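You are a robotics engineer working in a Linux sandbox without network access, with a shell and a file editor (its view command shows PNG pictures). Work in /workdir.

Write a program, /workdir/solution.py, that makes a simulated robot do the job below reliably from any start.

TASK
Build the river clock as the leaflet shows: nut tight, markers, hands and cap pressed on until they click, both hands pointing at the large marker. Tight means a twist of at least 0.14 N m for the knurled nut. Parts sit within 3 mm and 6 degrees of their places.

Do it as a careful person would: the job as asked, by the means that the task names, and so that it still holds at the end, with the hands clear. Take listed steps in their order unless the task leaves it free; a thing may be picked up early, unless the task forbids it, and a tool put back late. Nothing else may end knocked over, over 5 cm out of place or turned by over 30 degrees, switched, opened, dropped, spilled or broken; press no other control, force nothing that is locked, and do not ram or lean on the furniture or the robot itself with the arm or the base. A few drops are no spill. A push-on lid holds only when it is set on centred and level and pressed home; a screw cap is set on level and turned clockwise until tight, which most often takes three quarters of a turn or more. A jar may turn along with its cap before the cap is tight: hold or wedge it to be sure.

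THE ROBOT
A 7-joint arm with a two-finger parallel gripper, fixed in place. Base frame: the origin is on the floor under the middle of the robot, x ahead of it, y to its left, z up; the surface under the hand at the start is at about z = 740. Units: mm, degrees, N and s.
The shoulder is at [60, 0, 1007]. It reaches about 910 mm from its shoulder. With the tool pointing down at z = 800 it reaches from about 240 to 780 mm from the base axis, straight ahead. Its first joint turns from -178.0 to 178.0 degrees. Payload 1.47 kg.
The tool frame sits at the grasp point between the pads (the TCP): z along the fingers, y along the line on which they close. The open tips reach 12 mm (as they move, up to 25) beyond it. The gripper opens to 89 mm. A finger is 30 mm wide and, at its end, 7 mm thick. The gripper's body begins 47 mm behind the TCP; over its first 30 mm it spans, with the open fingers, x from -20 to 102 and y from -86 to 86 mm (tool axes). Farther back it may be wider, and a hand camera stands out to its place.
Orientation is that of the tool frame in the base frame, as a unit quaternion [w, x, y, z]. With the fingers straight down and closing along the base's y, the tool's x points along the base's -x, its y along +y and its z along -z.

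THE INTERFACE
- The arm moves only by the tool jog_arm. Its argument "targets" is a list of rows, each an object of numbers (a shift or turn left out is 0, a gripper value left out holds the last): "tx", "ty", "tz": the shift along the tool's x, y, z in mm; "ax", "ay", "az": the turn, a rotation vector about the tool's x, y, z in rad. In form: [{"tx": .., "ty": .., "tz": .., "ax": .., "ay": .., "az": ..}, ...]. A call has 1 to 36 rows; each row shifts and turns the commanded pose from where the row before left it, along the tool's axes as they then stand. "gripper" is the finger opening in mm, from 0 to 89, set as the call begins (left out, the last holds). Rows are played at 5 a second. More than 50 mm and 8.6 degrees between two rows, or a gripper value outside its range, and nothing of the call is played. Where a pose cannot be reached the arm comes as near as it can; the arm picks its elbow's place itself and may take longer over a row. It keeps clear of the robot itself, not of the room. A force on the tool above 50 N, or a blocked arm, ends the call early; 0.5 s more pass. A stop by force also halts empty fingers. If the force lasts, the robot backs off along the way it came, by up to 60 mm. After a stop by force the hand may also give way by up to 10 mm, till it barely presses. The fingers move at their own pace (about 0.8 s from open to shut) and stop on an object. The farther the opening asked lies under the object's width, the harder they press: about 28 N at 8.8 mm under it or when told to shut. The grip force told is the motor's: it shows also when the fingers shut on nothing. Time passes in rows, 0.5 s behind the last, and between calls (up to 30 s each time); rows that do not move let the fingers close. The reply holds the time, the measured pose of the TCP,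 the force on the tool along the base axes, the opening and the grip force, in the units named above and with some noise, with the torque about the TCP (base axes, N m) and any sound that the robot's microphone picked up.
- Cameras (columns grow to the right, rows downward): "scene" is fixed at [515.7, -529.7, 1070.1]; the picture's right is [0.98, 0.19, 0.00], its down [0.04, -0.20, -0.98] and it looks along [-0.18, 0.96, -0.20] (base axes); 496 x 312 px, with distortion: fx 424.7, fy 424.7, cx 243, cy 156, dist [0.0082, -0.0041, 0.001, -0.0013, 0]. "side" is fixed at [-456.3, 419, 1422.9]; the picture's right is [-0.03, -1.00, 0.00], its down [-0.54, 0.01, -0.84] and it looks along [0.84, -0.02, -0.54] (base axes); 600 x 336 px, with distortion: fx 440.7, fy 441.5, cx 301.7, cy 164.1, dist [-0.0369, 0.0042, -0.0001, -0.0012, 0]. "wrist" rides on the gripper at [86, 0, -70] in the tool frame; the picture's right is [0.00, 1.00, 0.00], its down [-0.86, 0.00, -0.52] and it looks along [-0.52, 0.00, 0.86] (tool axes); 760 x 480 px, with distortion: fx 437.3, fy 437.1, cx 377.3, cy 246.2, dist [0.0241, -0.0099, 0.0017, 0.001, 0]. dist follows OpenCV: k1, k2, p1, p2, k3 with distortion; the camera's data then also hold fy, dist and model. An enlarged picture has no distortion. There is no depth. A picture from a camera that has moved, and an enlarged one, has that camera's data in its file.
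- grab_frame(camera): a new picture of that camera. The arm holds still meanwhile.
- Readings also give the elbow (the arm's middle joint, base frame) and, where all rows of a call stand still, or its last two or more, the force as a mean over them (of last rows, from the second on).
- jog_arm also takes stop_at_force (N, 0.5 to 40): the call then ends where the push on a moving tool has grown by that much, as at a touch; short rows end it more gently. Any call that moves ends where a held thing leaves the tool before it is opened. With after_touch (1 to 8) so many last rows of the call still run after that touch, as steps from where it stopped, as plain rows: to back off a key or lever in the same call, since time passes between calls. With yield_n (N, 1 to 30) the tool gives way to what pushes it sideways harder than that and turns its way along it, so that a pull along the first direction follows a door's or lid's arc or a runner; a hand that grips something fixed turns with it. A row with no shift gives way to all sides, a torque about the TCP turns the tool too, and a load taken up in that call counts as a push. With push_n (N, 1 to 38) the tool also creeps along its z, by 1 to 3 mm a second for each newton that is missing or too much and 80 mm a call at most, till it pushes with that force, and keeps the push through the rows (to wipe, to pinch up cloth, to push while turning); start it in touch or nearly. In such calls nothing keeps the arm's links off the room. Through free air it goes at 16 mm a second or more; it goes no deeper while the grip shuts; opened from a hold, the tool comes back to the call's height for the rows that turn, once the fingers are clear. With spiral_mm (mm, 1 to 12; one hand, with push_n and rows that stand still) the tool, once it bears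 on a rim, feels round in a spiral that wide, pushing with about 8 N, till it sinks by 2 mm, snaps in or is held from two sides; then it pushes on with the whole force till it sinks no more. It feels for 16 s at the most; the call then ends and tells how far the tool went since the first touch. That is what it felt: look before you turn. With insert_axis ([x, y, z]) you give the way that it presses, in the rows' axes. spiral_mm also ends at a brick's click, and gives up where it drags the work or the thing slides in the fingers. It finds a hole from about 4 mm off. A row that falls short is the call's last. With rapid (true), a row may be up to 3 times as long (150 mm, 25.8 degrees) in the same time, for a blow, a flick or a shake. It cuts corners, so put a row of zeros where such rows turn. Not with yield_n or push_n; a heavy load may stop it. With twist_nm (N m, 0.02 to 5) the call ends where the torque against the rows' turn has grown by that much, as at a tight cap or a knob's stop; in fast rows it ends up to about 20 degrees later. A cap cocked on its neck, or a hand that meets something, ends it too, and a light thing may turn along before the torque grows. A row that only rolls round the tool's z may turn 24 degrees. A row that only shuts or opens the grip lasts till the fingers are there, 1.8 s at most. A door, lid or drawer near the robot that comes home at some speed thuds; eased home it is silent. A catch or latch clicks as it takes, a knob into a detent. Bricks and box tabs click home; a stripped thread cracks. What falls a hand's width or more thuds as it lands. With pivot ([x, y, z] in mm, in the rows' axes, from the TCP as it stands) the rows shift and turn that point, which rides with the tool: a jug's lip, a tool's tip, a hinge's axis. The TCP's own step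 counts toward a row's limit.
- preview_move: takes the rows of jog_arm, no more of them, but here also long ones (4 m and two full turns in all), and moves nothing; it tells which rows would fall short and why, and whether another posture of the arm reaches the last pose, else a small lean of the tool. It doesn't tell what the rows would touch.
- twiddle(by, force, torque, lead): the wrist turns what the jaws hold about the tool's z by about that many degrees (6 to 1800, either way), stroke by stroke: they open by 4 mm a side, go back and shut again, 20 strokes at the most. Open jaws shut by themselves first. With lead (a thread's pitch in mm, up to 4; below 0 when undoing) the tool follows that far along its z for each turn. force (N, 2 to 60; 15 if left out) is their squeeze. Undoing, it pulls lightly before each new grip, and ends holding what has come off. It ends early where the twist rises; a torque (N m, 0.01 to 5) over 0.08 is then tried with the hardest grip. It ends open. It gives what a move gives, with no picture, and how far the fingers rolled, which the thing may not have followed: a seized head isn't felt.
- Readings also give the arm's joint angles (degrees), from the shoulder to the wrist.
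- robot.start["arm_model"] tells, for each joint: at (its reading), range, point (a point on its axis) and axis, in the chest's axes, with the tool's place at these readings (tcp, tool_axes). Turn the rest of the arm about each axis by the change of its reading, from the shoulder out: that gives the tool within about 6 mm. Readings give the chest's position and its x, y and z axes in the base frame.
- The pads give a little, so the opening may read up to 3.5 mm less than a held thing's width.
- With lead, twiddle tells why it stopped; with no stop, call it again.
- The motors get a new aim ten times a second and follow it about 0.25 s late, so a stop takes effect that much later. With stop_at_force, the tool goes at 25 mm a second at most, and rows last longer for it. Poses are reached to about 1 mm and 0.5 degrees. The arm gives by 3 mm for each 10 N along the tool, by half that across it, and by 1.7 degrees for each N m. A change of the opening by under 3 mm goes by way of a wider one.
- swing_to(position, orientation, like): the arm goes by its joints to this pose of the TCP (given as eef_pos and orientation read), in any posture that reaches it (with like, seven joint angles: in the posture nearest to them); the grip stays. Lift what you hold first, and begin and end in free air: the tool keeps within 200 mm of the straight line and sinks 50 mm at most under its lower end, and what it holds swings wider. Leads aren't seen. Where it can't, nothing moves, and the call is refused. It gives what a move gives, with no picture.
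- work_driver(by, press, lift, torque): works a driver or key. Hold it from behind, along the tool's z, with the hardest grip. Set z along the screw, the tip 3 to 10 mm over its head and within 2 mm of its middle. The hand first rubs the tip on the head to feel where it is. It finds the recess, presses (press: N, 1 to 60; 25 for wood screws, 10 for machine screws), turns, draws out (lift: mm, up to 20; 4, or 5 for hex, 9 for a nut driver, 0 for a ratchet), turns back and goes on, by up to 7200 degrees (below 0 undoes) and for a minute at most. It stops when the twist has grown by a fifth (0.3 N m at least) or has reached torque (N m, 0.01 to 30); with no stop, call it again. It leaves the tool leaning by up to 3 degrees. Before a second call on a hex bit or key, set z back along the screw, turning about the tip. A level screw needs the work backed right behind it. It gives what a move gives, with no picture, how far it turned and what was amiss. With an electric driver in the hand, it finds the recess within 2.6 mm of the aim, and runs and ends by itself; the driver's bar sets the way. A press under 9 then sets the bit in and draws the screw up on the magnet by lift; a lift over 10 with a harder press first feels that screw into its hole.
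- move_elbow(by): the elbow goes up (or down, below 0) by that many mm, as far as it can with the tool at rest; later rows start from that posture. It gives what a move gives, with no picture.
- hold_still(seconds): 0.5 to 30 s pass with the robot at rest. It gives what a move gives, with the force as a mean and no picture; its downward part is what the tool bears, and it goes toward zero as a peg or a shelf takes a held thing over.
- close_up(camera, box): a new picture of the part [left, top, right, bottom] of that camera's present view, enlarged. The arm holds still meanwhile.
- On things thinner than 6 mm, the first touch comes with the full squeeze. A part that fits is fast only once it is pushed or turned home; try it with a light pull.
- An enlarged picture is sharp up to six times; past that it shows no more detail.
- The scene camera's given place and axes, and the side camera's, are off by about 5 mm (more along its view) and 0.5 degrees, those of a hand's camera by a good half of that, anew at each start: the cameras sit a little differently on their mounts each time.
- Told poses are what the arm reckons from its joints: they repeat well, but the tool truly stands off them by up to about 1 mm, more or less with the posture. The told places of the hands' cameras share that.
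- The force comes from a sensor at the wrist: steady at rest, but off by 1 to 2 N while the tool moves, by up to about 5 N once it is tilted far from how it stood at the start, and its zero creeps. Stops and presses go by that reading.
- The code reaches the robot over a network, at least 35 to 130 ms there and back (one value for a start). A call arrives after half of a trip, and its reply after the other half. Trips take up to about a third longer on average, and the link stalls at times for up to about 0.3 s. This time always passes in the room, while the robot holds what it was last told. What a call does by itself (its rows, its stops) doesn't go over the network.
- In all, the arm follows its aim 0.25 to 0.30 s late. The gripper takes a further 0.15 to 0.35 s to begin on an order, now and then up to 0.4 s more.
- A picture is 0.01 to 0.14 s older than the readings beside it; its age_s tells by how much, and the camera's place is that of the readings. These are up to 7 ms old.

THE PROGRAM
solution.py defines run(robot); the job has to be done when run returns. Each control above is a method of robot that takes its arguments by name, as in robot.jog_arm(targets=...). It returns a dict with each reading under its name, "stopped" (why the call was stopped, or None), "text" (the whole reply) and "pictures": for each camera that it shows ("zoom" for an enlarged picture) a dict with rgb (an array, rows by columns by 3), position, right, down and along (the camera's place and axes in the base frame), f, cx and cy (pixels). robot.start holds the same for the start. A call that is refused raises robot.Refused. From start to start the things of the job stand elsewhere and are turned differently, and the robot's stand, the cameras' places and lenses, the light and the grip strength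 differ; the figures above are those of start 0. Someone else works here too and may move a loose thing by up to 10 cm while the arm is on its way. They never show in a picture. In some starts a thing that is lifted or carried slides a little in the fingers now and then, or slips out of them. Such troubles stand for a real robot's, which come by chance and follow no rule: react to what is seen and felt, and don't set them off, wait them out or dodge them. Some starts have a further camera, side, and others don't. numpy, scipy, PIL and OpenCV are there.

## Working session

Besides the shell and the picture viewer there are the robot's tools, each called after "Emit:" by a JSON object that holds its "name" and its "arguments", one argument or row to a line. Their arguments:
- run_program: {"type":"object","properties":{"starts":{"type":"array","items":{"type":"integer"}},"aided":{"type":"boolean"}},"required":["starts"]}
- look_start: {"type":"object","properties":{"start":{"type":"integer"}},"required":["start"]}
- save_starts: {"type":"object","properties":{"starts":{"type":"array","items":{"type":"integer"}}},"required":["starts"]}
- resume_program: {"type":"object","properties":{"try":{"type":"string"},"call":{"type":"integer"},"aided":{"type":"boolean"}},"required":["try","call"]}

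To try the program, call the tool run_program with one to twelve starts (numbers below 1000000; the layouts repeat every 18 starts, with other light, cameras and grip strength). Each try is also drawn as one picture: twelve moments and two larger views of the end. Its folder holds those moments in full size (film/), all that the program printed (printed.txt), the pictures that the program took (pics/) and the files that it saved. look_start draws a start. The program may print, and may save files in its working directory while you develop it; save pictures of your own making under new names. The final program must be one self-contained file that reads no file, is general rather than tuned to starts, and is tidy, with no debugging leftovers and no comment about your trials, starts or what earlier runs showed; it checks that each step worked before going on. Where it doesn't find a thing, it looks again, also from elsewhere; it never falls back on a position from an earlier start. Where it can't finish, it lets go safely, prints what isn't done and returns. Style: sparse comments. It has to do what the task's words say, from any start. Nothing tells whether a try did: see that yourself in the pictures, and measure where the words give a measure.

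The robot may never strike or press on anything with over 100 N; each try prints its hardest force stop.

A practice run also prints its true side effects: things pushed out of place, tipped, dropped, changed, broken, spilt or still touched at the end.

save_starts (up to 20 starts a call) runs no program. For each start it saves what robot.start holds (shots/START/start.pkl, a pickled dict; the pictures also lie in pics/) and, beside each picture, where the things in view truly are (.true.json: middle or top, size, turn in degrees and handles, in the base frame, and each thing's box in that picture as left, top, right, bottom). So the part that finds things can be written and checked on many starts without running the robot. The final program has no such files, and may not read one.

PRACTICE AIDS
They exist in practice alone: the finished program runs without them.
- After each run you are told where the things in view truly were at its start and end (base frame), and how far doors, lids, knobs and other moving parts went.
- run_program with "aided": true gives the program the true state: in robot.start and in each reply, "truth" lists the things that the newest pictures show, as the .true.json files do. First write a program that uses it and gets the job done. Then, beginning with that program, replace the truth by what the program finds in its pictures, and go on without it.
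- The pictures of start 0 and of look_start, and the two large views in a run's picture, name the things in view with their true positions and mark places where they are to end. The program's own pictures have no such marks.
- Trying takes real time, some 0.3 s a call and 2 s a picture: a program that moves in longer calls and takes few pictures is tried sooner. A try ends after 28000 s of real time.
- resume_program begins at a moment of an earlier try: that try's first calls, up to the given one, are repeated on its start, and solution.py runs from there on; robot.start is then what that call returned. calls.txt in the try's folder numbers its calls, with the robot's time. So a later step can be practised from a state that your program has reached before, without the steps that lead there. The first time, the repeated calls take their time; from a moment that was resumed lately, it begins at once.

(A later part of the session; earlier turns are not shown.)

```bash
cd /workdir/src; cat e_arm.py; cat g_face.py
```

```text
def upright(yaw, lean=0.):
    """Tool pointing down with its camera toward yaw; lean swings the fingers toward that side."""
    return rot_z(yaw) @ np.diag([1., -1., -1.]) @ rot([0, 1, 0], lean)


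def yaw_and_lean(axes):
    yaw = bearing(axes[:, 1]) + 90
    return yaw, math.degrees(math.atan2(axes[:, 2] @ heading(yaw), -axes[2, 2]))


def sideways(yaw, dip, side):
    """Tool pointing along yaw, dipped, closing up and down; camera on its left (side 1) or right."""
    z = heading(yaw) * math.cos(math.radians(dip)) - UP * math.sin(math.radians(dip))
    x = side * heading(yaw + 90)
    return np.array([x, np.cross(z, x), z]).T


class Kinematics:
    def __init__(self, start):
        model = start['arm_model']
        chest, origin = np.array(start['chest axes'], float).T, np.array(start['chest position'], float)
        self.zero, self.limits = np.array(model['at'], float), np.array(model['range'], float)
        self.points = np.array(model['point']) @ chest.T + origin
        self.axes = unit(np.array(model['axis']) @ chest.T)
        self.tcp = chest @ model['tcp'] + origin
        self.tool = Rotation.from_matrix(chest @ np.array(model['tool_axes']).T).as_matrix()
        self.cross = [np.cross(np.eye(3), a) for a in self.axes]
        self.shoulder = self.points[1]

    def forward(self, joints):
        turn, shift, points, axes = np.eye(3), np.zeros(3), np.zeros((7, 3)), np.zeros((7, 3))
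        for i, a in enumerate(np.radians(joints - self.zero)):
            points[i], axes[i], k = turn @ self.points[i] + shift, turn @ self.axes[i], self.cross[i]
            turn = turn @ (np.eye(3) + math.sin(a) * k + (1 - math.cos(a)) * k @ k)
            shift = points[i] - turn @ self.points[i]
        return turn @ self.tcp + shift, turn @ self.tool, points, axes

    def solve(self, pos, axes, seed):
        """Joint angles near the seed with the elbow up, or None."""
        joints = np.array(seed, float)
        for step in range(45):
            p, r, points, directions = self.forward(joints)
            error = np.r_[(pos - p) / 300, Rotation.from_matrix(axes @ r.T).as_rotvec()]
            if step > 8 and np.abs(error).max() < 1e-3:
                return joints
            jac = np.vstack([np.cross(directions, p - points).T / 300, directions.T])
            inverse = jac.T @ np.linalg.inv(jac @ jac.T + 1e-4 * np.eye(6))
            change = inverse @ error
            if step < 12:
                change -= (np.eye(7) - inverse @ jac)[2] * math.radians(joints[2]) * .7
            change *= min(1., .4 / max(np.abs(change).max(), 1e-9))
            joints = np.clip(joints + np.degrees(change), self.limits[:, 0] + 6, self.limits[:, 1] - 6)
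        return None

    def azimuth(self, pos):
        return bearing(pos - self.shoulder)

    def posture(self, pos, axes):
        azimuth = self.azimuth(pos - 200 * axes[:, 2])
        if abs(axes[2, 1]) < .5:
            return self.solve(pos, axes, [azimuth, 10, 0, 100, 0, 60, wrap(azimuth - yaw_and_lean(axes)[0])])
        across = wrap(bearing(axes[:, 2]) - azimuth)
        side = np.sign(np.cross(axes[:, 2], axes[:, 0])[2])
        return self.solve(pos, axes, [azimuth, 30, 0, 130, math.copysign(180 - abs(across), across), 75, 80 * side])

    def margin(self, poses):
        """How far the joints stay from their limits and from a stretched elbow along a path."""
        joints, least = self.posture(*poses[0]), 99
        for pose in poses[1:]:
            before, joints = joints, None if joints is None else self.solve(*pose, joints)
            if joints is None or np.abs(joints - before).max() > 45:
                return -1
            least = min(least, *(joints - self.limits[:, 0]), *(self.limits[:, 1] - joints), joints[3] - 30)
        return least

    def reaches(self, pos, axes):
        return self.posture(pos + 20 * heading(self.azimuth(pos)), axes) is not None


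class Arm:
    def __init__(self, robot):
        self.robot, self.kin = robot, Kinematics(robot.start)
        self.mount = np.zeros(6)
        self.sounds = ''
        self.read(robot.start)
        self.aim = self.pos, self.axes
        self.zero()
        self.lens = self.look()
        self.lens_place = (self.lens.pos - self.pos) @ self.axes, self.axes.T @ self.lens.axes

    def read(self, reply):
        w, x, y, z = reply['orientation']
        self.pos, self.axes = np.array(reply['eef_pos'], float), Rotation.from_quat([x, y, z, w]).as_matrix()
        self.force = np.array(reply.get('mean force', reply['wrist_force']), float)
        self.torque = np.array(reply['torque'], float)
        self.width, self.joints = reply['grip_width'], np.array(reply['joint angles'], float)
        self.sounds += str(reply.get('heard') or '')
        self.reply = reply

    def zero(self):
        """Count forces and sounds from now."""
        self.unloaded, self.sounds = (self.force, self.torque), ''

    @property
    def push(self):
        return self.force[2] - self.unloaded[0][2]

    @property
    def twist(self):
        return self.torque[2] - self.unloaded[1][2]

    def snapped(self):
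        return self.sounds.rfind('snap') > self.sounds.rfind('pop')

    def rows(self, poses, step, turn):
        rows, (p, r) = [], self.aim
        for pos, axes in poses:
            spin = Rotation.from_matrix(r.T @ axes).as_rotvec()
            n = max(1, math.ceil(max(np.linalg.norm(pos - p) / step, np.degrees(np.linalg.norm(spin)) / turn)))
            for _ in range(n):
                rows.append(dict(zip(('tx', 'ty', 'tz', 'ax', 'ay', 'az'), map(float, np.r_[(pos - p) @ r, spin] / n))))
                r = r @ Rotation.from_rotvec(spin / n).as_matrix()
            p = pos
        return rows, (np.array(p, float), r)

    def jog(self, poses, step=45., turn=8.5, rest=0, **options):
        """Straight lines through the poses; False if the arm stopped or fell short."""
        rows, self.aim = self.rows(poses, step, turn)
        rows += [{'tx': 0.}] * rest
        for first in range(0, len(rows), 36):
            self.read(self.robot.jog_arm(targets=rows[first:first + 36], **options))
            if self.reply['stopped'] or 'out of reach' in self.reply['text']:
                self.aim = self.pos, self.axes
                return False
        return True

    def feel(self, poses, force, step=4., **options):
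        """Go down through the poses until something lasting is in the way; gives how far short the tool stays."""
        self.zero()
        end = poses[-1][0][2]
        for _ in range(3):
            before = self.pos[2]
            ahead = [pose for pose in poses[:-1] if pose[0][2] < before] + poses[-1:]
            if (self.jog(ahead, step, stop_at_force=force, **options) or 'force' not in str(self.reply['stopped'])
                    or self.push > 1.5 or before - self.pos[2] < 1 or self.pos[2] < end + 3.5):
                break
        return self.pos[2] - end

    def can_follow(self, poses):
        reply = self.robot.preview_move(targets=self.rows(poses, 500, 90)[0])
        return 'every row is in reach' in reply['text']

    def roll(self, angle, lead=0., turn=24., **options):
        """Turn about the fingers, anticlockwise from above, following a thread of that pitch."""
        pos, axes = self.aim
        angles = np.linspace(0, angle, 1 + math.ceil(abs(angle) / 23.5))[1:]
        return self.jog([(pos - axes[:, 2] * lead * a / 360, axes @ rot_z(-a)) for a in angles], turn=turn, **options)

    def true_up(self):
        """In free air: let the reckoned aim follow the readings, as the robot's own aim drifts from it."""
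        pos, axes = self.aim
        drift = Rotation.from_matrix(self.axes @ axes.T).as_rotvec(degrees=True)
        self.aim = pos + .7 * (self.pos - pos), rot(drift, .4) @ axes

    def move(self, pos, axes=None, **options):
        return self.jog([(np.array(pos, float), self.aim[1] if axes is None else axes)], **options)

    def rise(self, height, **options):
        return self.move(self.aim[0] + height * UP, **options)

    def grip(self, width, rest=1):
        self.jog([], rest=rest, gripper=float(np.clip(width, 0, 89)))
        return self.width

    def swing(self, pos, axes):
        joints = self.kin.posture(pos, axes)
        if joints is None:
            return False
        x, y, z, w = Rotation.from_matrix(axes).as_quat()
        try:
            self.read(self.robot.swing_to(position=[float(v) for v in pos], orientation=[float(v) for v in (w, x, y, z)],
                                          like=[float(v) for v in joints]))
        except self.robot.Refused:
            return False
        self.aim = self.pos, self.axes
        return not self.reply['stopped']

    def look(self):
        return View(self.robot.grab_frame(camera='wrist')['pictures']['wrist'], (self.pos, self.axes, self.width), self.mount)

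    def close_up(self, point, half):
        """Enlarged picture that holds a ball of that radius round the point."""
        lens = self.lens
        lens.told = self.pos + self.axes @ self.lens_place[0], self.axes @ self.lens_place[1]
        lens.correct(self.mount)
        span = np.minimum(np.array([lens.size[0] / lens.size[1], 1.]) * half * lens.scale(point), lens.size / 2)
        centre = np.clip(lens.project(point), span, lens.size - span)
        return self.enlarge(centre, span)

    def enlarge(self, centre, span):
        reply = self.robot.close_up(camera='wrist', box=[int(round(v)) for v in np.r_[centre - span, centre + span]])
        return View(reply['pictures']['zoom'], (self.pos, self.axes, self.width), self.mount)


class Pinch:
    """A hold on the face's rim from the side; angle is round the face, and the fingers point a little past its middle."""

    def __init__(self, angle, side):
        self.angle, self.side, self.out = angle, side, heading(angle)
        aside = 12 * side * heading(angle - 90)
        self.edge = aside + self.out * min(84., (74 + aside[1]) / max(-self.out[1], .1))
        self.hold = self.pose(np.zeros(3), np.eye(3))

    def pose(self, pos, axes, dip=0., width=14., back=0., gap=0.):
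        """Tool pose with the lower pad under the rim of a face at that pose."""
        tool = axes @ sideways(self.angle + 180, dip, self.side)
        up = tool[:, 1] * self.side
        return pos + axes @ (self.edge + back * self.out) + up * (width / 2 - gap) + tool[:, 2] * (21 - tip_reach(width)), tool

    def carrying(self, pos, axes):
        return pos + axes @ self.hold[0], axes @ self.hold[1]

    def tipped(self, face, tilt, slide):
        """The face's pose when this side is raised: it pivots on the far edge of its rest and slides away."""
        edge = self.edge @ rot_z(REST_TURN)
        normal, reach = (heading(0), 48) if abs(edge[0]) / 48 > abs(edge[1]) / 60 else (heading(90), 60)
        away = face.axes @ rot_z(REST_TURN) @ normal * -np.sign(normal @ edge)
        pivot, turn = face.pos + UP + reach * away, rot(np.cross(UP, away), tilt)
        return pivot + turn @ (-reach * away - face.axes @ self.out * slide), turn @ face.axes

    def picking(self, face):
        """Poses to come down, slide under the rim, lift it, close in, and raise the face."""
        def lifted(tilt, dip, width, **more):
            return self.pose(*self.tipped(face, tilt, tilt), dip - tilt, width, **more)

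        before, tool = lifted(0, 32, 36, back=40, gap=2)
        last = lifted(12, 14.5, 22)
        return ([(before + 130 * UP, tool), (before + 25 * UP, tool)], [(before, tool), lifted(0, 32, 36, gap=2)],
                [lifted(tilt, 32 - 2 * tilt, 36) for tilt in (0, 2, 4, 6, 8)], [last],
                [(last[0] + 20 * UP, last[1]), self.pose(at_height(face.pos, 845), face.axes, back=-12)])

    def placing(self, shaft, axes):
        """Poses to thread the face on, tilted so that the knuckles stay high, and to slip out from under it."""
        over, *thread = [self.carrying(shaft + height * UP, axes @ rot(np.cross(self.out, UP), tilt))
                         for height, tilt in ((76, 0), (60, 6), (50, 9), (42.5, 9))]
        yaw = bearing(over[1][:, 2])
        return [over], thread, [(thread[-1][0] + rise * UP - back * heading(yaw), sideways(yaw, dip, self.side))
                                for rise, dip, back in ((1, 14, 15), (-2, 17, 25), (3, 17, 40), (95, 17, 46))]


def rim_gradients(views, angles, slopes):
    """Changes of tone along and across the rim, on a fan of rays in the plane of the pinch; later views take over."""
    rays = np.stack(np.broadcast_arrays(np.sin(angles)[:, None], slopes, np.cos(angles)[:, None]), -1) @ views[0].tool[1].T
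    gradients = np.zeros((2, *rays.shape), np.float32)
    for view in views:
        pixels = view.project(view.pos + 100 * rays)
        seen = view.inside(pixels, 4)
        gradients[:, seen] = np.array(np.gradient(view.sample(pixels, view.tone), axis=(0, 1)))[:, seen]
    return gradients


def sight_rim(views, pos, axes):
    """The pose of a pinched face near the given one, from how thick its rim looks, the river's shores and the flat's corners."""
    tool, angles, slopes = views[0].tool[1], np.arange(-1.04, -.02, .0008), np.arange(-.12, .12, .0005)
    along, across = rim_gradients(views, angles, slopes)

    def strength(gradient, size):
        return np.linalg.norm(ndimage.uniform_filter1d(gradient, size, axis=0), axis=-1) ** .5

    left, marks, right = (strength(along[:, np.abs(slopes - s) < .015].mean(1), 3) for s in (-.1, 0, .1))
    x, z, turn = (a.ravel() for a in np.meshgrid(np.arange(-9, 7, .4), np.arange(-6, 15, .4), np.arange(-10, 10.1, .4)))
    # Places in the plane are complex numbers: the tool's z and x, from the camera.
    plane = tool[:, 2] + 1j * tool[:, 0]
    centre, flat = (pos - views[0].pos) @ plane + z + 1j * x, -axes[:, 1] @ plane * np.exp(1j * np.radians(turn))
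    score = -.1 * (turn / 10) ** 2
    bands, halves = np.flatnonzero((angles > -.56) & (angles < -.1))[::25], np.arange(.035, .08, .0001)
    lines = np.arange(-.04, .04, .00025)[:, None, None] + halves[:, None] * np.array([-1, -.893, .893, 1])
    for angle, edges in zip(angles[bands], strength(across, 15)[bands]):
        c, n = centre * np.exp(-1j * angle), flat * np.exp(-1j * angle)
        to_flat = (n.real < -.2) * ((c * n.conj()).real + 73.2) / np.minimum(n.real, -.2)
        depth = np.maximum(c.real - np.sqrt(np.maximum(84.2 ** 2 - c.imag ** 2, 0)), to_flat)
        score += np.interp(7.05 / depth, halves, np.interp(lines, slopes, edges).mean(2).max(0)) * 20 / len(bands)
    shores = 2 * strength(along[:, np.abs(slopes) < .015].mean(1) @ [[-1], [0], [1]], 9)
    for mark, seen in ((3.8, shores), (28.6, shores), (180.7, shores), (211.7, shores), (240.5, marks), (299.5, marks)):
        out = flat * np.exp(1j * math.radians(mark - 270) * (axes[:, 2] @ tool[:, 1]))
        score += np.interp(np.angle(centre + 85 * out), angles, seen, 0, 0) * ((centre * out.conj()).real < -100)
    for side in (-1, 1):
        out = np.exp(1j * (np.angle(centre) + side * np.arccos(-85 / np.abs(centre))))
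        cut = np.abs(np.angle(out / flat)) < math.radians(29.5)
        corner = np.max([side * np.angle(centre + 85 * flat * np.exp(1j * math.radians(a))) for a in (-29.5, 29.5)], 0)
        end = np.where(cut, side * corner, np.angle(centre + 85 * out))
        score += 2 * np.interp(end, angles, np.minimum(marks - np.minimum(left, right), .2), 0, 0)
    best = score.argmax()
    return pos + tool @ [x[best], 0, z[best]], rot(tool[:, 1], turn[best]) @ axes
```

```bash
cd /workdir/src; cat f_bench.py
```

```text
Grasp = namedtuple('Grasp', 'pos yaw lean width opening squeeze', defaults=[0])


def find_dot(view, point):
    """Pixel of the white dot within a few mm of the point, or None."""
    offsets = grid((0, 0), 5, .25, 0)
    radius = apart(offsets, 0)
    for attempt in range(3):
        pixels = view.project(point + offsets)
        if not view.inside(pixels).all():
            return None
        patch = view.sample(pixels, view.rgb).min(2)
        if attempt == 0:
            point = point + offsets[np.unravel_index(cv2.GaussianBlur(patch, (0, 0), 6).argmax(), patch.shape)]
            continue
        high, low = np.median(patch[radius < 1.3]), np.median(patch[(radius > 3.7) & (radius < 5)])
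        if high < 1.2 * low + 2:
            return None
        weight = ramp((patch - low) / (high - low), .3, .7) * (radius < 4)
        point = point + (weight[..., None] * offsets).sum((0, 1)) / weight.sum()
    return view.project(point) if 14 < weight.sum() / 16 < 27 else None


class Bench:
    """What stands where, and how the arm gets about among it."""

    def __init__(self, robot):
        self.arm = Arm(robot)
        self.things = []
        self.held = None
        self.colour = None
        self.free = np.zeros((0, 3))
        self.surveys = 0
        self.blanks = []

    def one(self, kind):
        return next((t for t in self.things if t.kind == kind), None)

    def loose(self):
        return [t for t in self.things if t.kind in SHAPES and not t.fitted]

    def hull(self, width):
        points = tool_points(width)
        if self.held is None:
            return points
        shape = SHAPES[self.held.kind]
        load = np.vstack([shell(*[(-shape.width / 2, shape.width / 2)] * 2, (0, shape.height), 10), *(lump[::3] for lump in shape.lumps)])
        if self.held.kind in HANDS:
            load = np.vstack([load, line((0, 0, 0), (55, 0, 0), 8)[:, :3]])
        return np.vstack([points, self.held.pos + load @ self.held.axes.T])

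    def clearance(self, pos, axes, width, skip=(), floor=0.):
        """Level distance from the gripper to the things that it reaches down to; it may just touch the floor."""
        points = pos + tool_points(width) @ axes.T
        points[np.abs(points[:, 2] - floor - .5) < 2.5, 2] = floor + 3
        distance, depth = gaps([t for t in self.things if t not in skip], points)
        return np.where(depth > -1.5, distance, 99).min()

    def floor(self, points):
        supports = [t for t in self.things if t.kind in ('jig', 'block', 'face')]
        flat = np.reshape(points, (-1, 3))
        distance, depth = gaps(supports, flat)
        return np.where(distance < 0, depth + flat[:, 2:], TABLE).max(1).reshape(np.shape(points)[:-1])

    def go(self, pos, axes, width=None, margin=11., skip=None):
        """Travel as low as the things on the way allow, turning the way that the wrist can."""
        arm, (start, turn) = self.arm, self.arm.aim
        (yaw, lean), (yaw_end, lean_end) = yaw_and_lean(turn), yaw_and_lean(axes)
        azimuth, azimuth_end = arm.kin.azimuth(start), arm.kin.azimuth(pos)
        spin = azimuth_end - azimuth + wrap(yaw_end - azimuth_end) - wrap(yaw - azimuth)
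        rows = max(1, math.ceil(apart(pos, start) / (20 if self.held else 40)), math.ceil(math.hypot(spin, lean_end - lean) / 8.4))
        poses = [(start + (pos - start) * s, upright(yaw + spin * s, lean + (lean_end - lean) * s))
                 for s in np.linspace(0, 1, 3 * rows + 1)]
        hull, lows = self.hull(max(arm.width, width or 0)), []
        for p, r in poses:
            points = p + hull @ r.T
            distance, depth = gaps([t for t in self.things if t is not skip or apart(p, pos) > 12], points)
            lows.append(p[2] + max(np.where(distance < margin, depth, -999).max(), TABLE - points[:, 2].min()) + margin)
        lows = ndimage.maximum_filter1d(np.array(lows), 7)
        lows = np.minimum(np.maximum.accumulate(lows), np.maximum.accumulate(lows[::-1])[::-1])
        route = [(at_height(p, max(min(start[2], pos[2]) if self.held else p[2], low)), r) for (p, r), low in zip(poses, lows)][::3]
        route = route[:1] * (2 if route[0][0][2] > start[2] + 2 else 0) + route[1:]
        if route[-1][0][2] > pos[2] + 2:
            route.append(route[-1])
        options = {} if width is None else {'gripper': float(width)}
        if not arm.jog(route + [(pos, axes)], step=25 if self.held else 45, rest=1, **options):
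            raise Trouble(f'the arm stopped on its way: {arm.reply["stopped"] or "out of reach"}')
        arm.true_up()

    def swing_is_clear(self, joints, pos, axes, width):
        goal = self.arm.kin.posture(pos, axes)
        if goal is None:
            return False
        for s in np.linspace(0, 1, 25):
            p, r, _, _ = self.arm.kin.forward(joints + (goal - joints) * s)
            points = p + self.hull(width) @ r.T
            if points[:, 2].min() < TABLE + 90 or any(touches(t, points, 35) for t in self.things):
                return False
        return True

    def change_posture(self, pos, axes, width=None):
        """Swing to a pose with the wrist set another way, high up and away from the leaflet."""
        arm, jig = self.arm, self.one('jig')
        start, turn = arm.aim
        for height, back in ((930, 0), (960, 50), (1000, 100), (1060, 60), (1100, 130), (1150, 0)):
            before, after = (at_height(p - back * jig.axes[:, 1], max(p[2], height)) for p in (start, pos))
            joints = arm.kin.solve(before, turn, arm.joints)
            if (joints is not None and self.swing_is_clear(joints, after, axes, arm.width)
                    and arm.kin.margin([(after, axes), (pos, axes)]) > 5):
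                options = {} if width is None else {'gripper': float(width)}
                if arm.move(before, **options) and arm.swing(after, axes) and arm.move(pos, axes, rest=1):
                    arm.true_up()
                    return True
        return False

    def go_to_look(self, pos, axes, width):
        """Near its shoulder the arm may drift into a mirrored posture, in which its readings are off; that is undone."""
        self.go(pos, axes, width)
        if abs(self.arm.joints[2]) > 70:
            self.change_posture(pos, axes)

    def viewpoint(self, target, yaw, lean, distance):
        """Pose that has the target in the middle of the picture, or as nearly as the arm reaches."""
        axes, (place, turn) = upright(yaw, lean), self.arm.lens_place
        pos = target - axes @ (place + distance * turn[:, 2])
        for _ in range(20):
            if self.arm.kin.reaches(pos, axes):
                break
            pos = pos - 15 * heading(self.arm.kin.azimuth(pos))
        return pos, axes

    def overhead(self, target, yaw):
        return self.viewpoint(at_height(target, TABLE), yaw, 31, 500)

    def find_jig(self):
        arm = self.arm
        azimuth = arm.kin.azimuth(arm.pos)
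        arm.move(at_height(arm.pos, 1130), gripper=89.)
        for turn in (15, 45, 75, -15, -45, 105, -75, 135, -105):
            centre = arm.kin.shoulder + 500 * heading(azimuth + turn)
            if abs(azimuth + turn) < 140 and arm.swing(*self.overhead(centre, azimuth + turn)):
                view = arm.look()
                score, pos, yaw = Survey([view]).find(PATTERNS['jig'], at_height(centre, 756), 400, 6.)
                if score > .7:
                    self.colour = bench_colour(view)
                    self.things.append(Thing('jig', at_height(pos, TABLE + 12), rot_z(yaw)))
                    return
        raise Trouble('the jig is not in sight')

    def survey(self):
        """Look over the whole bench, each time from other places."""
        jig, views = self.one('jig'), []
        x, y = ((0, 0), (70, -70), (-70, 70))[self.surveys % 3]
        self.surveys += 1
        for along in (370, 120, -140):
            self.go_to_look(*self.overhead(jig.spot(along + x, y), jig.yaw + 90), 89)
            views.append(self.arm.look())
        self.map_fixtures(Survey(views))
        if not self.arm.mount.any() and self.one('face'):
            self.calibrate()
            for view in views:
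                view.correct(self.arm.mount)
            self.map_fixtures(Survey(views), ('jig', 'leaflet', 'block'))
        self.map_parts(Survey(views))

    def map_fixtures(self, survey, kinds=('jig', 'leaflet', 'face', 'block')):
        # kind: height of what is seen, height of the foot, grid step, least score
        searches = {'jig': (16, 12, 6, .7), 'leaflet': (0, 0, 6, .72), 'face': (38, 24, 6, .55), 'block': (17, 0, 6, .4)}
        for kind in kinds:
            known, (seen, foot, step, least) = self.one(kind), searches[kind]
            if known and known.fitted:
                continue
            centre = at_height(self.one('jig').spot(0 if kind == 'jig' else 70, 0), TABLE + seen)
            score, pos, yaw = survey.find(PATTERNS[kind], centre, {'jig': 30, 'leaflet': 330}.get(kind, 520), step)
            if known and kind == 'face':
                yaw = known.yaw + wrap(yaw - known.yaw, 180)
            if score > least:
                self.things = [t for t in self.things if t is not known] + [Thing(kind, at_height(pos, TABLE + foot), rot_z(yaw))]

    def map_parts(self, survey):
        before = self.loose()
        self.things = [t for t in self.things if t not in before]
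        jig = self.one('jig')
        points = grid(jig.spot(70, 0), 520, 2., TABLE)
        points[..., 2] = self.floor(points) + 8
        bare = ndimage.maximum_filter(points[..., 2], 9) < TABLE + 9
        top = survey.bench_top(points)
        screws_and_posts = [jig.spot(*spot) for a, b in CORNERS for spot in ((88 * a, 2.5 + 85.5 * b), (50 * a, 50 * b))]
        allowed = ndimage.maximum_filter(top, 11) & np.all([apart(points, spot) > 9 for spot in screws_and_posts], 0)

        def metal(t):
            return np.maximum(shiny(t), pale(t) * bare)

        def exclude(thing, margin):
            allowed[gaps([thing], points.reshape(-1, 3))[0].min(1).reshape(allowed.shape) < margin] = False

        def add(kind, place, yaw=0.):
            self.things.append(Thing(kind, at_height(place, self.floor(place)), rot_z(yaw)))
            exclude(self.things[-1], 9 if kind == 'movement' else 5)

        for thing in self.things:
            if thing.kind == 'leaflet':
                x, y, _ = np.moveaxis((points - thing.pos) @ thing.axes, 2, 0)
                allowed &= (y < -8) | (np.abs(x) > 222 + y / 4)
            elif thing.kind in ('face', 'rest') and not thing.fitted:
                exclude(thing, 9)
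            elif thing.kind == 'movement':
                allowed &= apart(points, thing.pos) > 20
            elif thing.kind in SHAPES:
                exclude(thing, 4)
        for blank in self.blanks:
            allowed &= apart(points, blank) > 8
        inland = allowed & ndimage.minimum_filter(top, 15)
        for _, place in [] if self.one('movement') else survey.peaks(PATTERNS['dark'], points, inland, .55, 20, 1):
            score, square, yaw = survey.find(PATTERNS['movement'], place + 10 * UP, 24, 4.)
            add('movement', square if score > .6 else place, yaw)
        nut = Pattern(20, 1, [(metal, band(6.5, 10.5), 1), (metal, band(0, 3), -.5), (metal, band(15, 19), -1)])
        stud = Pattern(20, 1, [(metal, band(0, 5.5), 1), (metal, band(11, 15), -1), (wooden, band(13, 19), .3)])
        raised = points[..., 2] - 8 - TABLE
        for kind, pattern, where, least in (('washer', PATTERNS['washer'], True, .7), ('washer', PATTERNS['washer'], raised == 17, .25),
                                            ('washer', PATTERNS['washer'], True, .45), ('nut', nut, True, .42)):
            for _, place in [] if self.one(kind) else survey.peaks(pattern, points, allowed & where, least, 20, 1):
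                add(kind, place)
        hubs = survey.peaks(PATTERNS['hub'], points, allowed & (np.abs(raised - 14) > 6), .25, 14, 7)
        matches = [(*survey.find(PATTERNS[kind], hub - 4 * UP, 2, 2.), kind) for _, hub in hubs for kind in HANDS if not self.one(kind)]
        for score, place, yaw, kind in sorted(matches, key=lambda m: -m[0]):
            if score > .45 and not self.one(kind) and all(gaps([t], place[None])[0].min() > 4 for t in self.things if t.kind in HANDS):
                add(kind, place, yaw)
        washer = self.one('washer')
        if washer and not washer.fitted and washer.pos[2] == TABLE + 17:
            washer.pos = survey.near(PATTERNS['washer'], at_height(washer.pos, TABLE + 28), 6, 1., [0])[1] - 2 * UP
        wanted = 5 - sum(t.kind in STUDS for t in self.things)
        for rank, (score, place) in enumerate(survey.peaks(stud, points, allowed, .45, 13, wanted + 2)):
            same = [t for t in before if t.kind in STUDS and apart(t.middle, place) < 5]
            if rank < wanted or score > .75:
                self.things += same[:1] or [Thing('stud', at_height(place, self.floor(place)))]
        coarse = points[::4, ::4]
        self.free = coarse[ndimage.uniform_filter(survey.shares([bench], coarse)[0], 11) > .9] - 8 * UP

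    def sight_dots(self, view, face):
        """The face's dots that the picture shows, as places on the face and pixels."""
        _, top, yaw = Survey([view], self.colour).near(PATTERNS['dots'], face.spot(0, 0, 14), 14, 1., face.yaw + np.arange(-12, 12.1, 1.5))
        pixels = [find_dot(view, top + dot @ rot_z(yaw).T) for dot in DOTS]
        seen = [k for k, p in enumerate(pixels) if p is not None]
        if len(seen) < 4:
            return []
        face.pos, face.axes = top - 14 * UP, rot_z(yaw)
        return [(view, DOTS[seen], np.array([pixels[k] for k in seen]))]

    def fit_dots(self, face, sights, free_mount=False):
        """Fit the face's pose, and the camera's mount if it is free, to sighted dots; False if they don't agree."""
        top, scale = face.spot(0, 0, 14), free_mount * np.array([8, 8, 8, .8, .8, .8])

        def misfit(x):
            for view, _, _ in sights:
                view.correct(self.arm.mount + scale * x[4:])
            return np.concatenate([(view.project(top + x[:3] + dots @ rot_z(face.yaw + x[3]).T) - pixels).ravel()
                                   for view, dots, pixels in sights] + [x[2:3] * (1 if free_mount else .3), x[4:]])

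        fit = least_squares(misfit, np.zeros(10), loss='soft_l1', f_scale=.3)
        if not sights or np.percentile(np.abs(fit.fun[:-7]), 80) > .7:
            return False
        face.pos, face.axes = face.pos + fit.x[:3], rot_z(face.yaw + fit.x[3])
        self.arm.mount = self.arm.mount + scale * fit.x[4:]
        return True

    def calibrate(self):
        """Find how the hand camera sits from views of the face's dots, and which side of the face is the flat."""
        face, sights = self.one('face'), []
        azimuth = self.arm.kin.azimuth(face.pos)
        for turn, aside in ((125, 0), (0, -75), (0, 75), (-125, 0), (-60, 0), (60, 0)):
            target = face.spot(0, 0, 14) + aside * heading(azimuth - 90) - abs(aside) / 3 * heading(azimuth)
            self.go_to_look(*self.viewpoint(target, azimuth + turn, 0, 230), 89)
            sights += self.sight_dots(self.arm.look(), face)
            if len(sights) >= 4 and self.fit_dots(face, sights, free_mount=True):
                survey = Survey([s[0] for s in sights], self.colour)
                scores = [survey.near(PATTERNS['twelve'], face.spot(0, 0, 14), 1, 1., [face.yaw + turn])[0] for turn in (0, 180)]
                face.axes = rot_z(face.yaw + 180 * np.argmax(scores))
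                return
        raise Trouble('the dots on the face cannot be made out')

    def plan_grasp(self, thing, yaws=None, tips=None, leans=(0, 12, 22, 32, 42), offsets=(0, -7, 7), corner=-12.5, whole=None):
        """The reachable grasp with the most room round the fingers, upright where that is possible."""
        shape, kin = SHAPES[thing.kind], self.arm.kin
        azimuth, current = kin.azimuth(thing.pos), yaw_and_lean(self.arm.aim[1])[0]
        yaws = azimuth + np.arange(-135, 136, 7.5) if yaws is None else [y for y in yaws if abs(wrap(y - azimuth)) < 150]
        low, tips = thing.middle[2] - (shape.width if thing.lies else shape.height) / 2, shape.tips if tips is None else tips
        floor = self.floor(thing.middle)
        for lean in leans:
            options = []
            for yaw, offset in product(yaws, offsets if lean == 0 or thing.kind in ('movement', 'bush') else [corner]):
                axes = upright(yaw, lean)
                width = shape.height if thing.lies and abs(axes[:, 1] @ thing.axes[:, 2]) > .7 else shape.width
                height = max(tips, min(tips, 2) + (15 + offset) * math.sin(math.radians(lean))) + .7
                pos = at_height(thing.middle, low + height) - axes @ [offset, 0, tip_reach(width)]
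                for gap in (13, 7):
                    room = self.clearance(pos, axes, width + gap, [thing, whole], floor)
                    cost = abs(wrap(yaw - azimuth)) / 120 + abs(wrap(yaw - current)) / 240 + abs(offset) / 4 + (gap < 10)
                    if room > -1:
                        options.append((min(room, 4.5) - cost, Grasp(pos, yaw, lean, width, width + gap)))
                    if room > 4.5:
                        break
            for _, grasp in sorted(options, key=lambda o: -o[0])[:12]:
                axes = upright(grasp.yaw, lean)
                if kin.reaches(grasp.pos, axes) and kin.reaches(grasp.pos + 55 * UP, axes):
                    return grasp
        return None

    def has_in_view(self, pos, axes, target):
        place, turn = self.arm.lens_place
        right, down, along = ((target - pos) @ axes - place) @ turn
        return abs(right) < .5 * along and -.3 * along < down < .1 * along

    def close_ups(self, target, yaw, lean, distance, half, width):
        """Enlarged pictures of the target from two sides, the last with the camera toward yaw if there is room."""
        current, azimuth = yaw_and_lean(self.arm.aim[1])[0], self.arm.kin.azimuth(target)
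        side = math.copysign(1, wrap(current - azimuth) - wrap(yaw - azimuth))
        poses = []
        for turn in np.array([0, 70, -70, 40, -40, 100, -100]) * side:
            leans = [0, lean / 2, lean] if poses else [lean]
            options = ((tilt, self.viewpoint(target, yaw + turn, tilt, distance + more)) for tilt in leans for more in (0, 40, 90))
            if len(poses) < 2 and abs(wrap(yaw - azimuth) + turn) < 155:
                poses += islice((pose for tilt, pose in options
                                 if self.clearance(*pose, width) > 8 and (tilt == lean or self.has_in_view(*pose, target))), 1)
        if not poses:
            raise Trouble('there is no room for a close look')
        views = []
        for pose in poses[::-1]:
            self.go_to_look(*pose, width)
            views.append(self.arm.close_up(target, half))
        return views
```

```bash
cd /workdir/src; cat h_hand.py
```

```text
class Handler(Bench):
    """Takes parts, carries them and sets them down."""

    def __init__(self, robot):
        super().__init__(robot)
        self.keep_out = np.zeros((0, 3))
        self.grasp = None
        self.seat = None

    def choose_grasp(self, thing):
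        """A grasp, and whether it serves the part's next step or only moves it to a better place."""
        kind, plan, along = thing.kind, partial(self.plan_grasp, thing), bearing(thing.axes[:, 2])
        if kind == 'movement' and thing.lies:
            plan = partial(self.plan_grasp, Thing('bush', thing.spot(0, 0, 33), thing.axes))
        elif kind == 'movement' and thing.leans:
            plan = partial(self.plan_grasp, Thing('bush', thing.spot(0, 0, 25), thing.axes), whole=thing)
        if thing.lies and kind != 'washer':
            grasp = plan([along], .5, (0,), [{'movement': 0, 'nut': -13.5, 'cap': -13.5}.get(kind, -15)])
            turns = [0, 180] * (kind not in HANDS) + [90, 270] * (kind != 'movement')
            return (grasp, True) if grasp else (plan(along + np.array(turns), .5), False)
        if thing.leans or thing.lies:
            yaws = thing.yaw + np.array([0, 180]) if kind in HANDS else along + np.array([0, 180, 15, -15, 165, 195])
            lowest = 3 if kind == 'movement' else SHAPES[kind].tips
            return next(filter(None, (plan(yaws, lowest + more) for more in (0, 2, 4))), None), False
        if not thing.standing:
            grasp = plan([thing.yaw] if kind in HANDS else None, 2, (0,), [-11])
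            return (grasp, True) if grasp else (plan(thing.yaw + np.arange(-45, 316, 15) if kind in HANDS else None, 2), False)
        if kind == 'washer':
            if thing.pos[2] < self.floor(thing.pos) + 5:
                return self.corner_pinch(thing), True
            across = self.one('block').yaw + 90
            return plan([across, across + 180]) or plan(across + np.array([-15, 15, 165, 195])) or plan(), True
        yaws = thing.yaw + np.arange(0, 360, 90) if kind == 'movement' else None
        offsets = (0,) if kind in ('movement', 'nut') + HANDS else (0, -7, 7)
        grasp = plan(thing.yaw + HUB_FLATS if kind in HANDS else yaws, leans=(0,), offsets=offsets)
        return (grasp, True) if grasp else (plan(yaws), False)

    def corner_pinch(self, washer):
        """A washer that lies flat is taken with the fingers' corners, the gripper leaning far over to one side."""
        azimuth = self.arm.kin.azimuth(washer.pos)
        for lean, turns in ((63, [60, 75, 90]), (63, [45, 105]), (45, np.arange(0, 136, 7.5))):
            grasp = self.plan_grasp(washer, azimuth + np.r_[turns, np.negative(turns)], -.7, [lean], corner=-15)
            if grasp:
                return grasp._replace(pos=grasp.pos + 2 * heading(grasp.yaw), width=24, squeeze=20)
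        return None

    def by_shaft(self, thing):
        movement = self.one('movement')
        return bool(movement and movement.fitted and apart(thing.middle, movement.pos) < 25)

    def over_hole(self, place):
        block, face = self.one('block'), self.one('face')
        if self.floor(place) == TABLE + 17:
            return abs((place - block.pos) @ block.axes[:, 1]) < 8
        return any(apart(place, face.pos + 62 * heading(face.yaw + angle)) < 8 for angle in range(0, 360, 90))

    def missing_studs(self):
        fitted = [t.kind for t in self.things if t.fitted]
        return [kind for kind, count in zip(STUDS, (3, 1, 1)) if fitted.count(kind) < count]

    def floors(self, kind, place):
        """The heights at which such a part may stand there."""
        floor = float(self.floor(place))
        if kind == 'washer' and floor == TABLE + 17:
            return [floor, TABLE + 26]
        return [floor, floor - 7] if 'marker' in kind and self.over_hole(place) else [floor]

    def locate(self, thing, views):
        """Refine the part's kind and pose from close pictures; False if it isn't there."""
        kinds, place = self.missing_studs() if thing.kind in STUDS + ('stud',) else [thing.kind], thing.middle
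        reach = 24 if self.by_shaft(thing) or thing.kind in HANDS + ('movement',) else 12
        rises = np.arange(0, 37, 4) if self.by_shaft(thing) else np.arange(-6 * self.over_hole(place), 13, 3)
        others = [lump for t in self.things if t.fitted and t.kind in SHAPES for lump in t.lumps[:3]]
        found = None
        if self.by_shaft(thing) and thing.kind in SEATS:
            found = threaded(views, thing.kind, self.one('movement').spot(0, 0, SEATS[thing.kind]))
        found = found or identify(views, {kind: self.floors(kind, place) for kind in kinds}, place, reach, rises, others)
        if found:
            thing.kind, thing.pos, thing.axes = found.kind, found.pos, found.axes
        return found is not None

    def look_closely(self, thing):
        grasp, _ = self.choose_grasp(thing)
        yaw, lean = (grasp.yaw, min(grasp.lean, 32)) if grasp else (self.arm.kin.azimuth(thing.pos), 12)
        ahead, height, distance, half = {'movement': (0, 25, 200, 58), 'hour hand': (12, 4, 170, 40),
                                         'minute hand': (18, 4, 170, 48)}.get(thing.kind, (0, 0, 165, 25))
        target = thing.spot(ahead, 0, height) if height else thing.middle
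        half += 18 * self.by_shaft(thing)
        return self.locate(thing, self.close_ups(target, yaw, lean, distance, half, max(SHAPES[thing.kind].width + 13, 40)))

    def inspect(self, thing):
        """Look at a part from close by; one that isn't there is struck off, and the bench searched anew."""
        if self.look_closely(thing):
            return True
        self.things.remove(thing)
        self.blanks.append(thing.middle)
        if thing.kind != 'stud' or sum(t.kind in STUDS + ('stud',) for t in self.things) < 5:
            self.survey()
        return False

    def take(self, thing, grasp):
        arm, axes = self.arm, upright(grasp.yaw, grasp.lean)
        self.go(at_height(grasp.pos, max(grasp.pos[2], thing.top + tip_reach(grasp.opening)) + 5), axes, width=grasp.opening, skip=thing)
        if abs(arm.width - grasp.opening) > 2:
            arm.grip(grasp.opening)
        low = (grasp.pos + tool_points(grasp.opening) @ axes.T)[:, 2].min() - self.floor(thing.middle)
        if low < 0 or (grasp.lean and low < 5):
            arm.feel([(grasp.pos - (low + 4) * UP, axes)], 2.5, step=2)
            arm.rise(-2.7 if grasp.squeeze else 1., rest=1)
        else:
            arm.feel([(grasp.pos, axes)], 3.5, step=5, rest=1)
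        if arm.pos[2] - grasp.pos[2] > 4.5:
            raise Trouble(f'the fingers met something beside the {thing.kind}')
        if abs(arm.grip(grasp.squeeze) - grasp.width) > 3:
            raise Trouble(f'the fingers missed the {thing.kind}')
        pos, turn = (thing.pos - arm.pos) @ arm.axes, arm.axes.T @ thing.axes
        if thing.kind == 'movement' and thing.standing:
            turn = axes.T @ rot_z(grasp.yaw)
        if thing.fitted:
            arm.zero()
            arm.roll(-12, turn=3, rest=1)
            if 'pop' not in arm.sounds:
                raise Trouble(f'the {thing.kind} does not come loose')
        self.things.remove(thing)
        self.held, self.grasp = Thing(thing.kind, pos, turn), grasp
        self.held.pos[1] -= self.held.middle[1]
        self.seat = self.sight_hold()
        arm.rise(14, step=10)

    def holding(self):
        return self.held is not None and self.arm.width > self.grasp.width - 3

    def sight_hold(self):
        """How far the held part seems to be under its place in the fingers, and how far turned."""
        arm, held, shape = self.arm, self.held, SHAPES[self.held.kind]
        pos, axes, is_hand = arm.pos + arm.axes @ held.pos, arm.axes @ held.axes, held.kind in HANDS
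        half = {'movement': 50, 'hour hand': 36, 'minute hand': 46}.get(held.kind, 20)
        view = arm.close_up(pos + axes @ [12 * is_hand, 0, shape.height / 2], half)
        turns = [axes, blade_turns([view], Thing(held.kind, pos, axes), [0, -2, -4])[0]] if is_hand else [axes]
        fits = (fit_edges([view], shape.edges, pos - drop * UP, turn, [.15, .4, 1.2, 0, 0, 2 * is_hand], (1.3, .7, .4), arm.axes)
                for drop, turn in product((-2.5, 0, 2.5, 5, 7.5), turns))
        fit = max(fits, key=lambda f: f.share - .01 * abs(pos[2] - f.pos[2]) - .04 * apart(f.axes[:, 0], axes[:, 0]))
        return np.array([pos[2] - fit.pos[2], wrap(bearing(fit.axes[:, 0]) - bearing(axes[:, 0]))])

    def has_slid(self):
        now = self.sight_hold()
        return min(now[0], now[0] - self.seat[0]) > 3 or min(abs(now[1]), abs(now[1] - self.seat[1])) > 3

    def tool_for(self, spot, yaw, lean=None):
        """Tool pose, its camera toward yaw, at which the held part rests on the spot."""
        axes = upright(yaw, self.grasp.lean if lean is None else lean)
        return resting(self.held.kind, axes @ self.held.axes, spot, spot[2]).middle - axes @ self.held.middle, axes

    def twist(self):
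        """Which way the held part points, against the tool's yaw."""
        part = Thing(self.held.kind, np.zeros(3), upright(0, self.grasp.lean) @ self.held.axes)
        return bearing(part.axes[:, 2]) if part.lies else part.yaw * (part.kind in HANDS)

    def askew(self):
        """How far the gripper stays turned from straight ahead, where the wrist can't lean as far as it does."""
        return wrap(self.grasp.yaw - self.arm.kin.azimuth(self.grasp.pos)) * (self.grasp.lean > 45)

    def best_yaw(self, foot, yaws):
        azimuth, fitted = self.arm.kin.azimuth(foot), [t for t in self.things if t.fitted]
        for room, yaw in product((15, 1), yaws):
            pos, axes = self.tool_for(foot, yaw)
            if (abs(wrap(yaw - azimuth)) < 140 and self.clearance(pos, axes, self.grasp.width + 10, fitted) > room
                    and self.arm.kin.reaches(pos, axes)):
                return yaw
        raise Trouble(f'no way to bring the {self.held.kind} to its place')

    def lower(self, foot, yaw, above, slack):
        """Bring the held part down to its place from that height, feeling for the way in; gives how high it ends."""
        arm, (pos, axes) = self.arm, self.tool_for(foot, yaw)
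        self.go(pos + (above + 8) * UP, axes)
        if self.holding() and self.has_slid():
            raise Trouble(f'the {self.held.kind} slid in the fingers')
        arm.move(pos + (above + 5) * UP, axes, rest=1)
        arm.true_up()
        arm.feel([(pos - 3 * UP, axes)], 3.)
        for _ in range(3):
            if self.holding() and arm.pos[2] - pos[2] > slack and not arm.snapped():
                arm.jog([], rest=4, push_n=9., spiral_mm=3., insert_axis=[float(v) for v in -arm.axes[2]])
                arm.aim = arm.pos, arm.aim[1]
        if not self.holding():
            raise Trouble(f'the {self.held.kind} slipped out of the fingers')
        return arm.pos[2] - pos[2]

    def let_go(self, spot):
        """Take the load off, open and rise; gives the part as it is taken to stand."""
        arm, held = self.arm, self.held
        if arm.push > 2:
            arm.move(at_height(arm.aim[0], arm.pos[2] + .3), rest=2)
        thing = Thing(held.kind, spot, rot_z(bearing(arm.axes @ held.axes[:, 0])))
        self.held = None
        self.things.append(thing)
        arm.grip(self.grasp.width + 10)
        arm.rise(25, step=12)
        return thing

    def set_down(self, spot, yaw, lean=None):
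        pos, axes = self.tool_for(spot, yaw, lean)
        self.go(pos + 16 * UP, axes)
        self.arm.feel([(pos - 2.5 * UP, axes)], 2.5, step=3)
        self.let_go(spot)

    def free_spots(self):
        """Bare places on the bench within easy reach, best first."""
        spots, jig = self.free, self.one('jig')
        reach = apart(spots, self.arm.kin.shoulder)
        room = gaps(self.things, spots)[0].min(1) - 25 * (self.held.kind in HANDS + ('movement',))
        for point in self.keep_out:
            room = np.minimum(room, apart(spots, point))
        detour = apart(spots, self.arm.pos) + apart(spots, jig.spot(170, -40))
        cost = detour / 4 + np.maximum(np.abs(reach - 470), 110) - 9 * np.minimum(room, 50)
        return spots[np.argsort(cost)[:200:5]]

    def set_aside(self):
        arm, turn = self.arm, self.askew() - self.twist() / 2
        for spot in self.free_spots():
            yaw = arm.kin.azimuth(spot) + turn
            pos, axes = self.tool_for(spot, yaw)
            if self.clearance(pos, axes, self.grasp.width + 14) > 12 and arm.kin.reaches(pos, axes):
                return self.set_down(spot, yaw)
        raise Trouble('no room on the bench')

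    def tip_over(self, spots, leans):
        """Set the held part down with the gripper leaning far over, which turns the part by as much."""
        arm, hull = self.arm, tool_points(self.grasp.width + 10)
        for lean, spot, turn in product(leans, spots, (60, -60, 80, -80, 45, -45, 100, -100)):
            yaw = arm.kin.azimuth(spot) + turn
            pos, axes = self.tool_for(spot, yaw, lean)
            path = [self.tool_for(spot + 45 * UP, yaw, angle) for angle in np.linspace(0, lean, 12)]
            if (self.clearance(pos, axes, self.grasp.width + 10) > 6 and (pos + hull @ axes.T)[:, 2].min() > TABLE + 1.5
                    and all(self.clearance(*pose, self.grasp.width + 10) > 10 for pose in path)
                    and arm.kin.margin(path + [(pos, axes)]) > 8):
                self.go(*path[0])
                if not arm.jog(path[1:], turn=6):
                    raise Trouble('the arm was stopped while it leaned over')
                self.set_down(spot, yaw, lean)
                arm.jog(path[::-1])
                return
        raise Trouble(f'no room to turn the {self.held.kind} over')

    def stand_up(self, thing):
        """Turn the held part toward upright; one that must turn far is set on the face, where the gripper can hang over the edge."""
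        tilt, face = math.degrees(math.acos(np.clip(thing.axes[2, 2], -1, 1))), self.one('face')
        if 'marker' in thing.kind and thing.lies or thing.kind in HANDS and not thing.lies:
            self.tip_over([face.spot(47 * a, -47 * b, 14) for a, b in CORNERS], min(tilt, 86) - np.array([0, 5]))
        else:
            self.tip_over(self.free_spots()[:12], [min(tilt, 63)])

    def likeliest(self, kind):
        """The loose thing to try first for such a part; any that lies on the clock comes before the others."""
        things = [t for t in self.things if not t.fitted and (t.kind == kind or t.kind == 'stud' and kind in STUDS)]
        return min(things, key=lambda t: (self.floor(t.middle) < TABLE + 40, t.kind != kind, apart(t.pos, self.arm.pos)), default=None)

    def search_by_shaft(self, kind):
        """Look where a survey can't tell a dropped part from those that are fitted."""
        if self.one('face').fitted:
            thing = Thing(kind, self.one('movement').spot(0, 0, 32), rot_z(self.one('jig').yaw + 90))
            if self.look_closely(thing):
                self.things = [t for t in self.things if t.kind != thing.kind or t.kind in STUDS] + [thing]

    def fetch(self, kind):
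        """Find such a part and take it, first moving it or standing it up if it can't be fitted as it is."""
        first_survey, searched = self.surveys, False
        for _ in range(20):
            if self.surveys > first_survey + 4:
                break
            if not searched and (self.likeliest(kind) is None or self.surveys > first_survey + 1):
                searched = True
                self.search_by_shaft(kind)
            thing = self.likeliest(kind)
            if thing is None:
                self.things, self.blanks = [t for t in self.things if t.fitted or t.kind not in STUDS], []
                self.survey()
                continue
            if not self.inspect(thing) or thing.kind != kind:
                continue
            grasp, direct = self.choose_grasp(thing)
            if grasp is None:
                self.make_room(thing)
                continue
            self.take(thing, grasp)
            if not direct:
                self.set_aside()
            elif not thing.standing:
                self.stand_up(thing)
            else:
                return
        raise Trouble(f'no {kind} could be found and taken')

    def move_away(self, thing):
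        if self.inspect(thing):
            grasp, _ = self.choose_grasp(thing)
            if grasp is None:
                raise Trouble(f'the {thing.kind} is in the way')
            self.take(thing, grasp)
            self.set_aside()

    def make_room(self, thing):
        near = [t for t in self.loose() if t is not thing and gaps([t], thing.middle[None])[0].min() < 45]
        if not near:
            raise Trouble(f'the {thing.kind} cannot be taken where it is')
        self.move_away(min(near, key=lambda t: apart(t.middle, thing.middle)))

    def clear(self, in_the_way):
        for _ in range(8):
            things = [t for t in self.loose() if in_the_way(t)]
            if not things:
                return
            self.move_away(things[0])
        raise Trouble('parts stay in the way')

    def turn_upright(self):
        arm, jig = self.arm, self.one('jig')
        yaw, lean = yaw_and_lean(arm.axes)
        if abs(arm.axes[2, 1]) > .5:
            if not self.change_posture(*self.viewpoint(jig.spot(0, 0, 32), jig.yaw + 90, 0, 260), 80):
                raise Trouble('the wrist cannot be turned back')
        elif lean > 45:
            arm.move(arm.pos + 30 * UP, upright(yaw))

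    def get_free(self):
        """Put down what the fingers still hold and rise."""
        arm = self.arm
        arm.aim = arm.pos, arm.axes
        if not self.holding():
            if self.held and arm.grip(0) > 1.5:
                arm.feel([(arm.pos - 60 * UP, arm.axes)], 2.5)
            self.held = None
            arm.grip(arm.width + 10)
        arm.rise(40, step=10)
        self.turn_upright()
        if self.held:
            self.set_aside()
```

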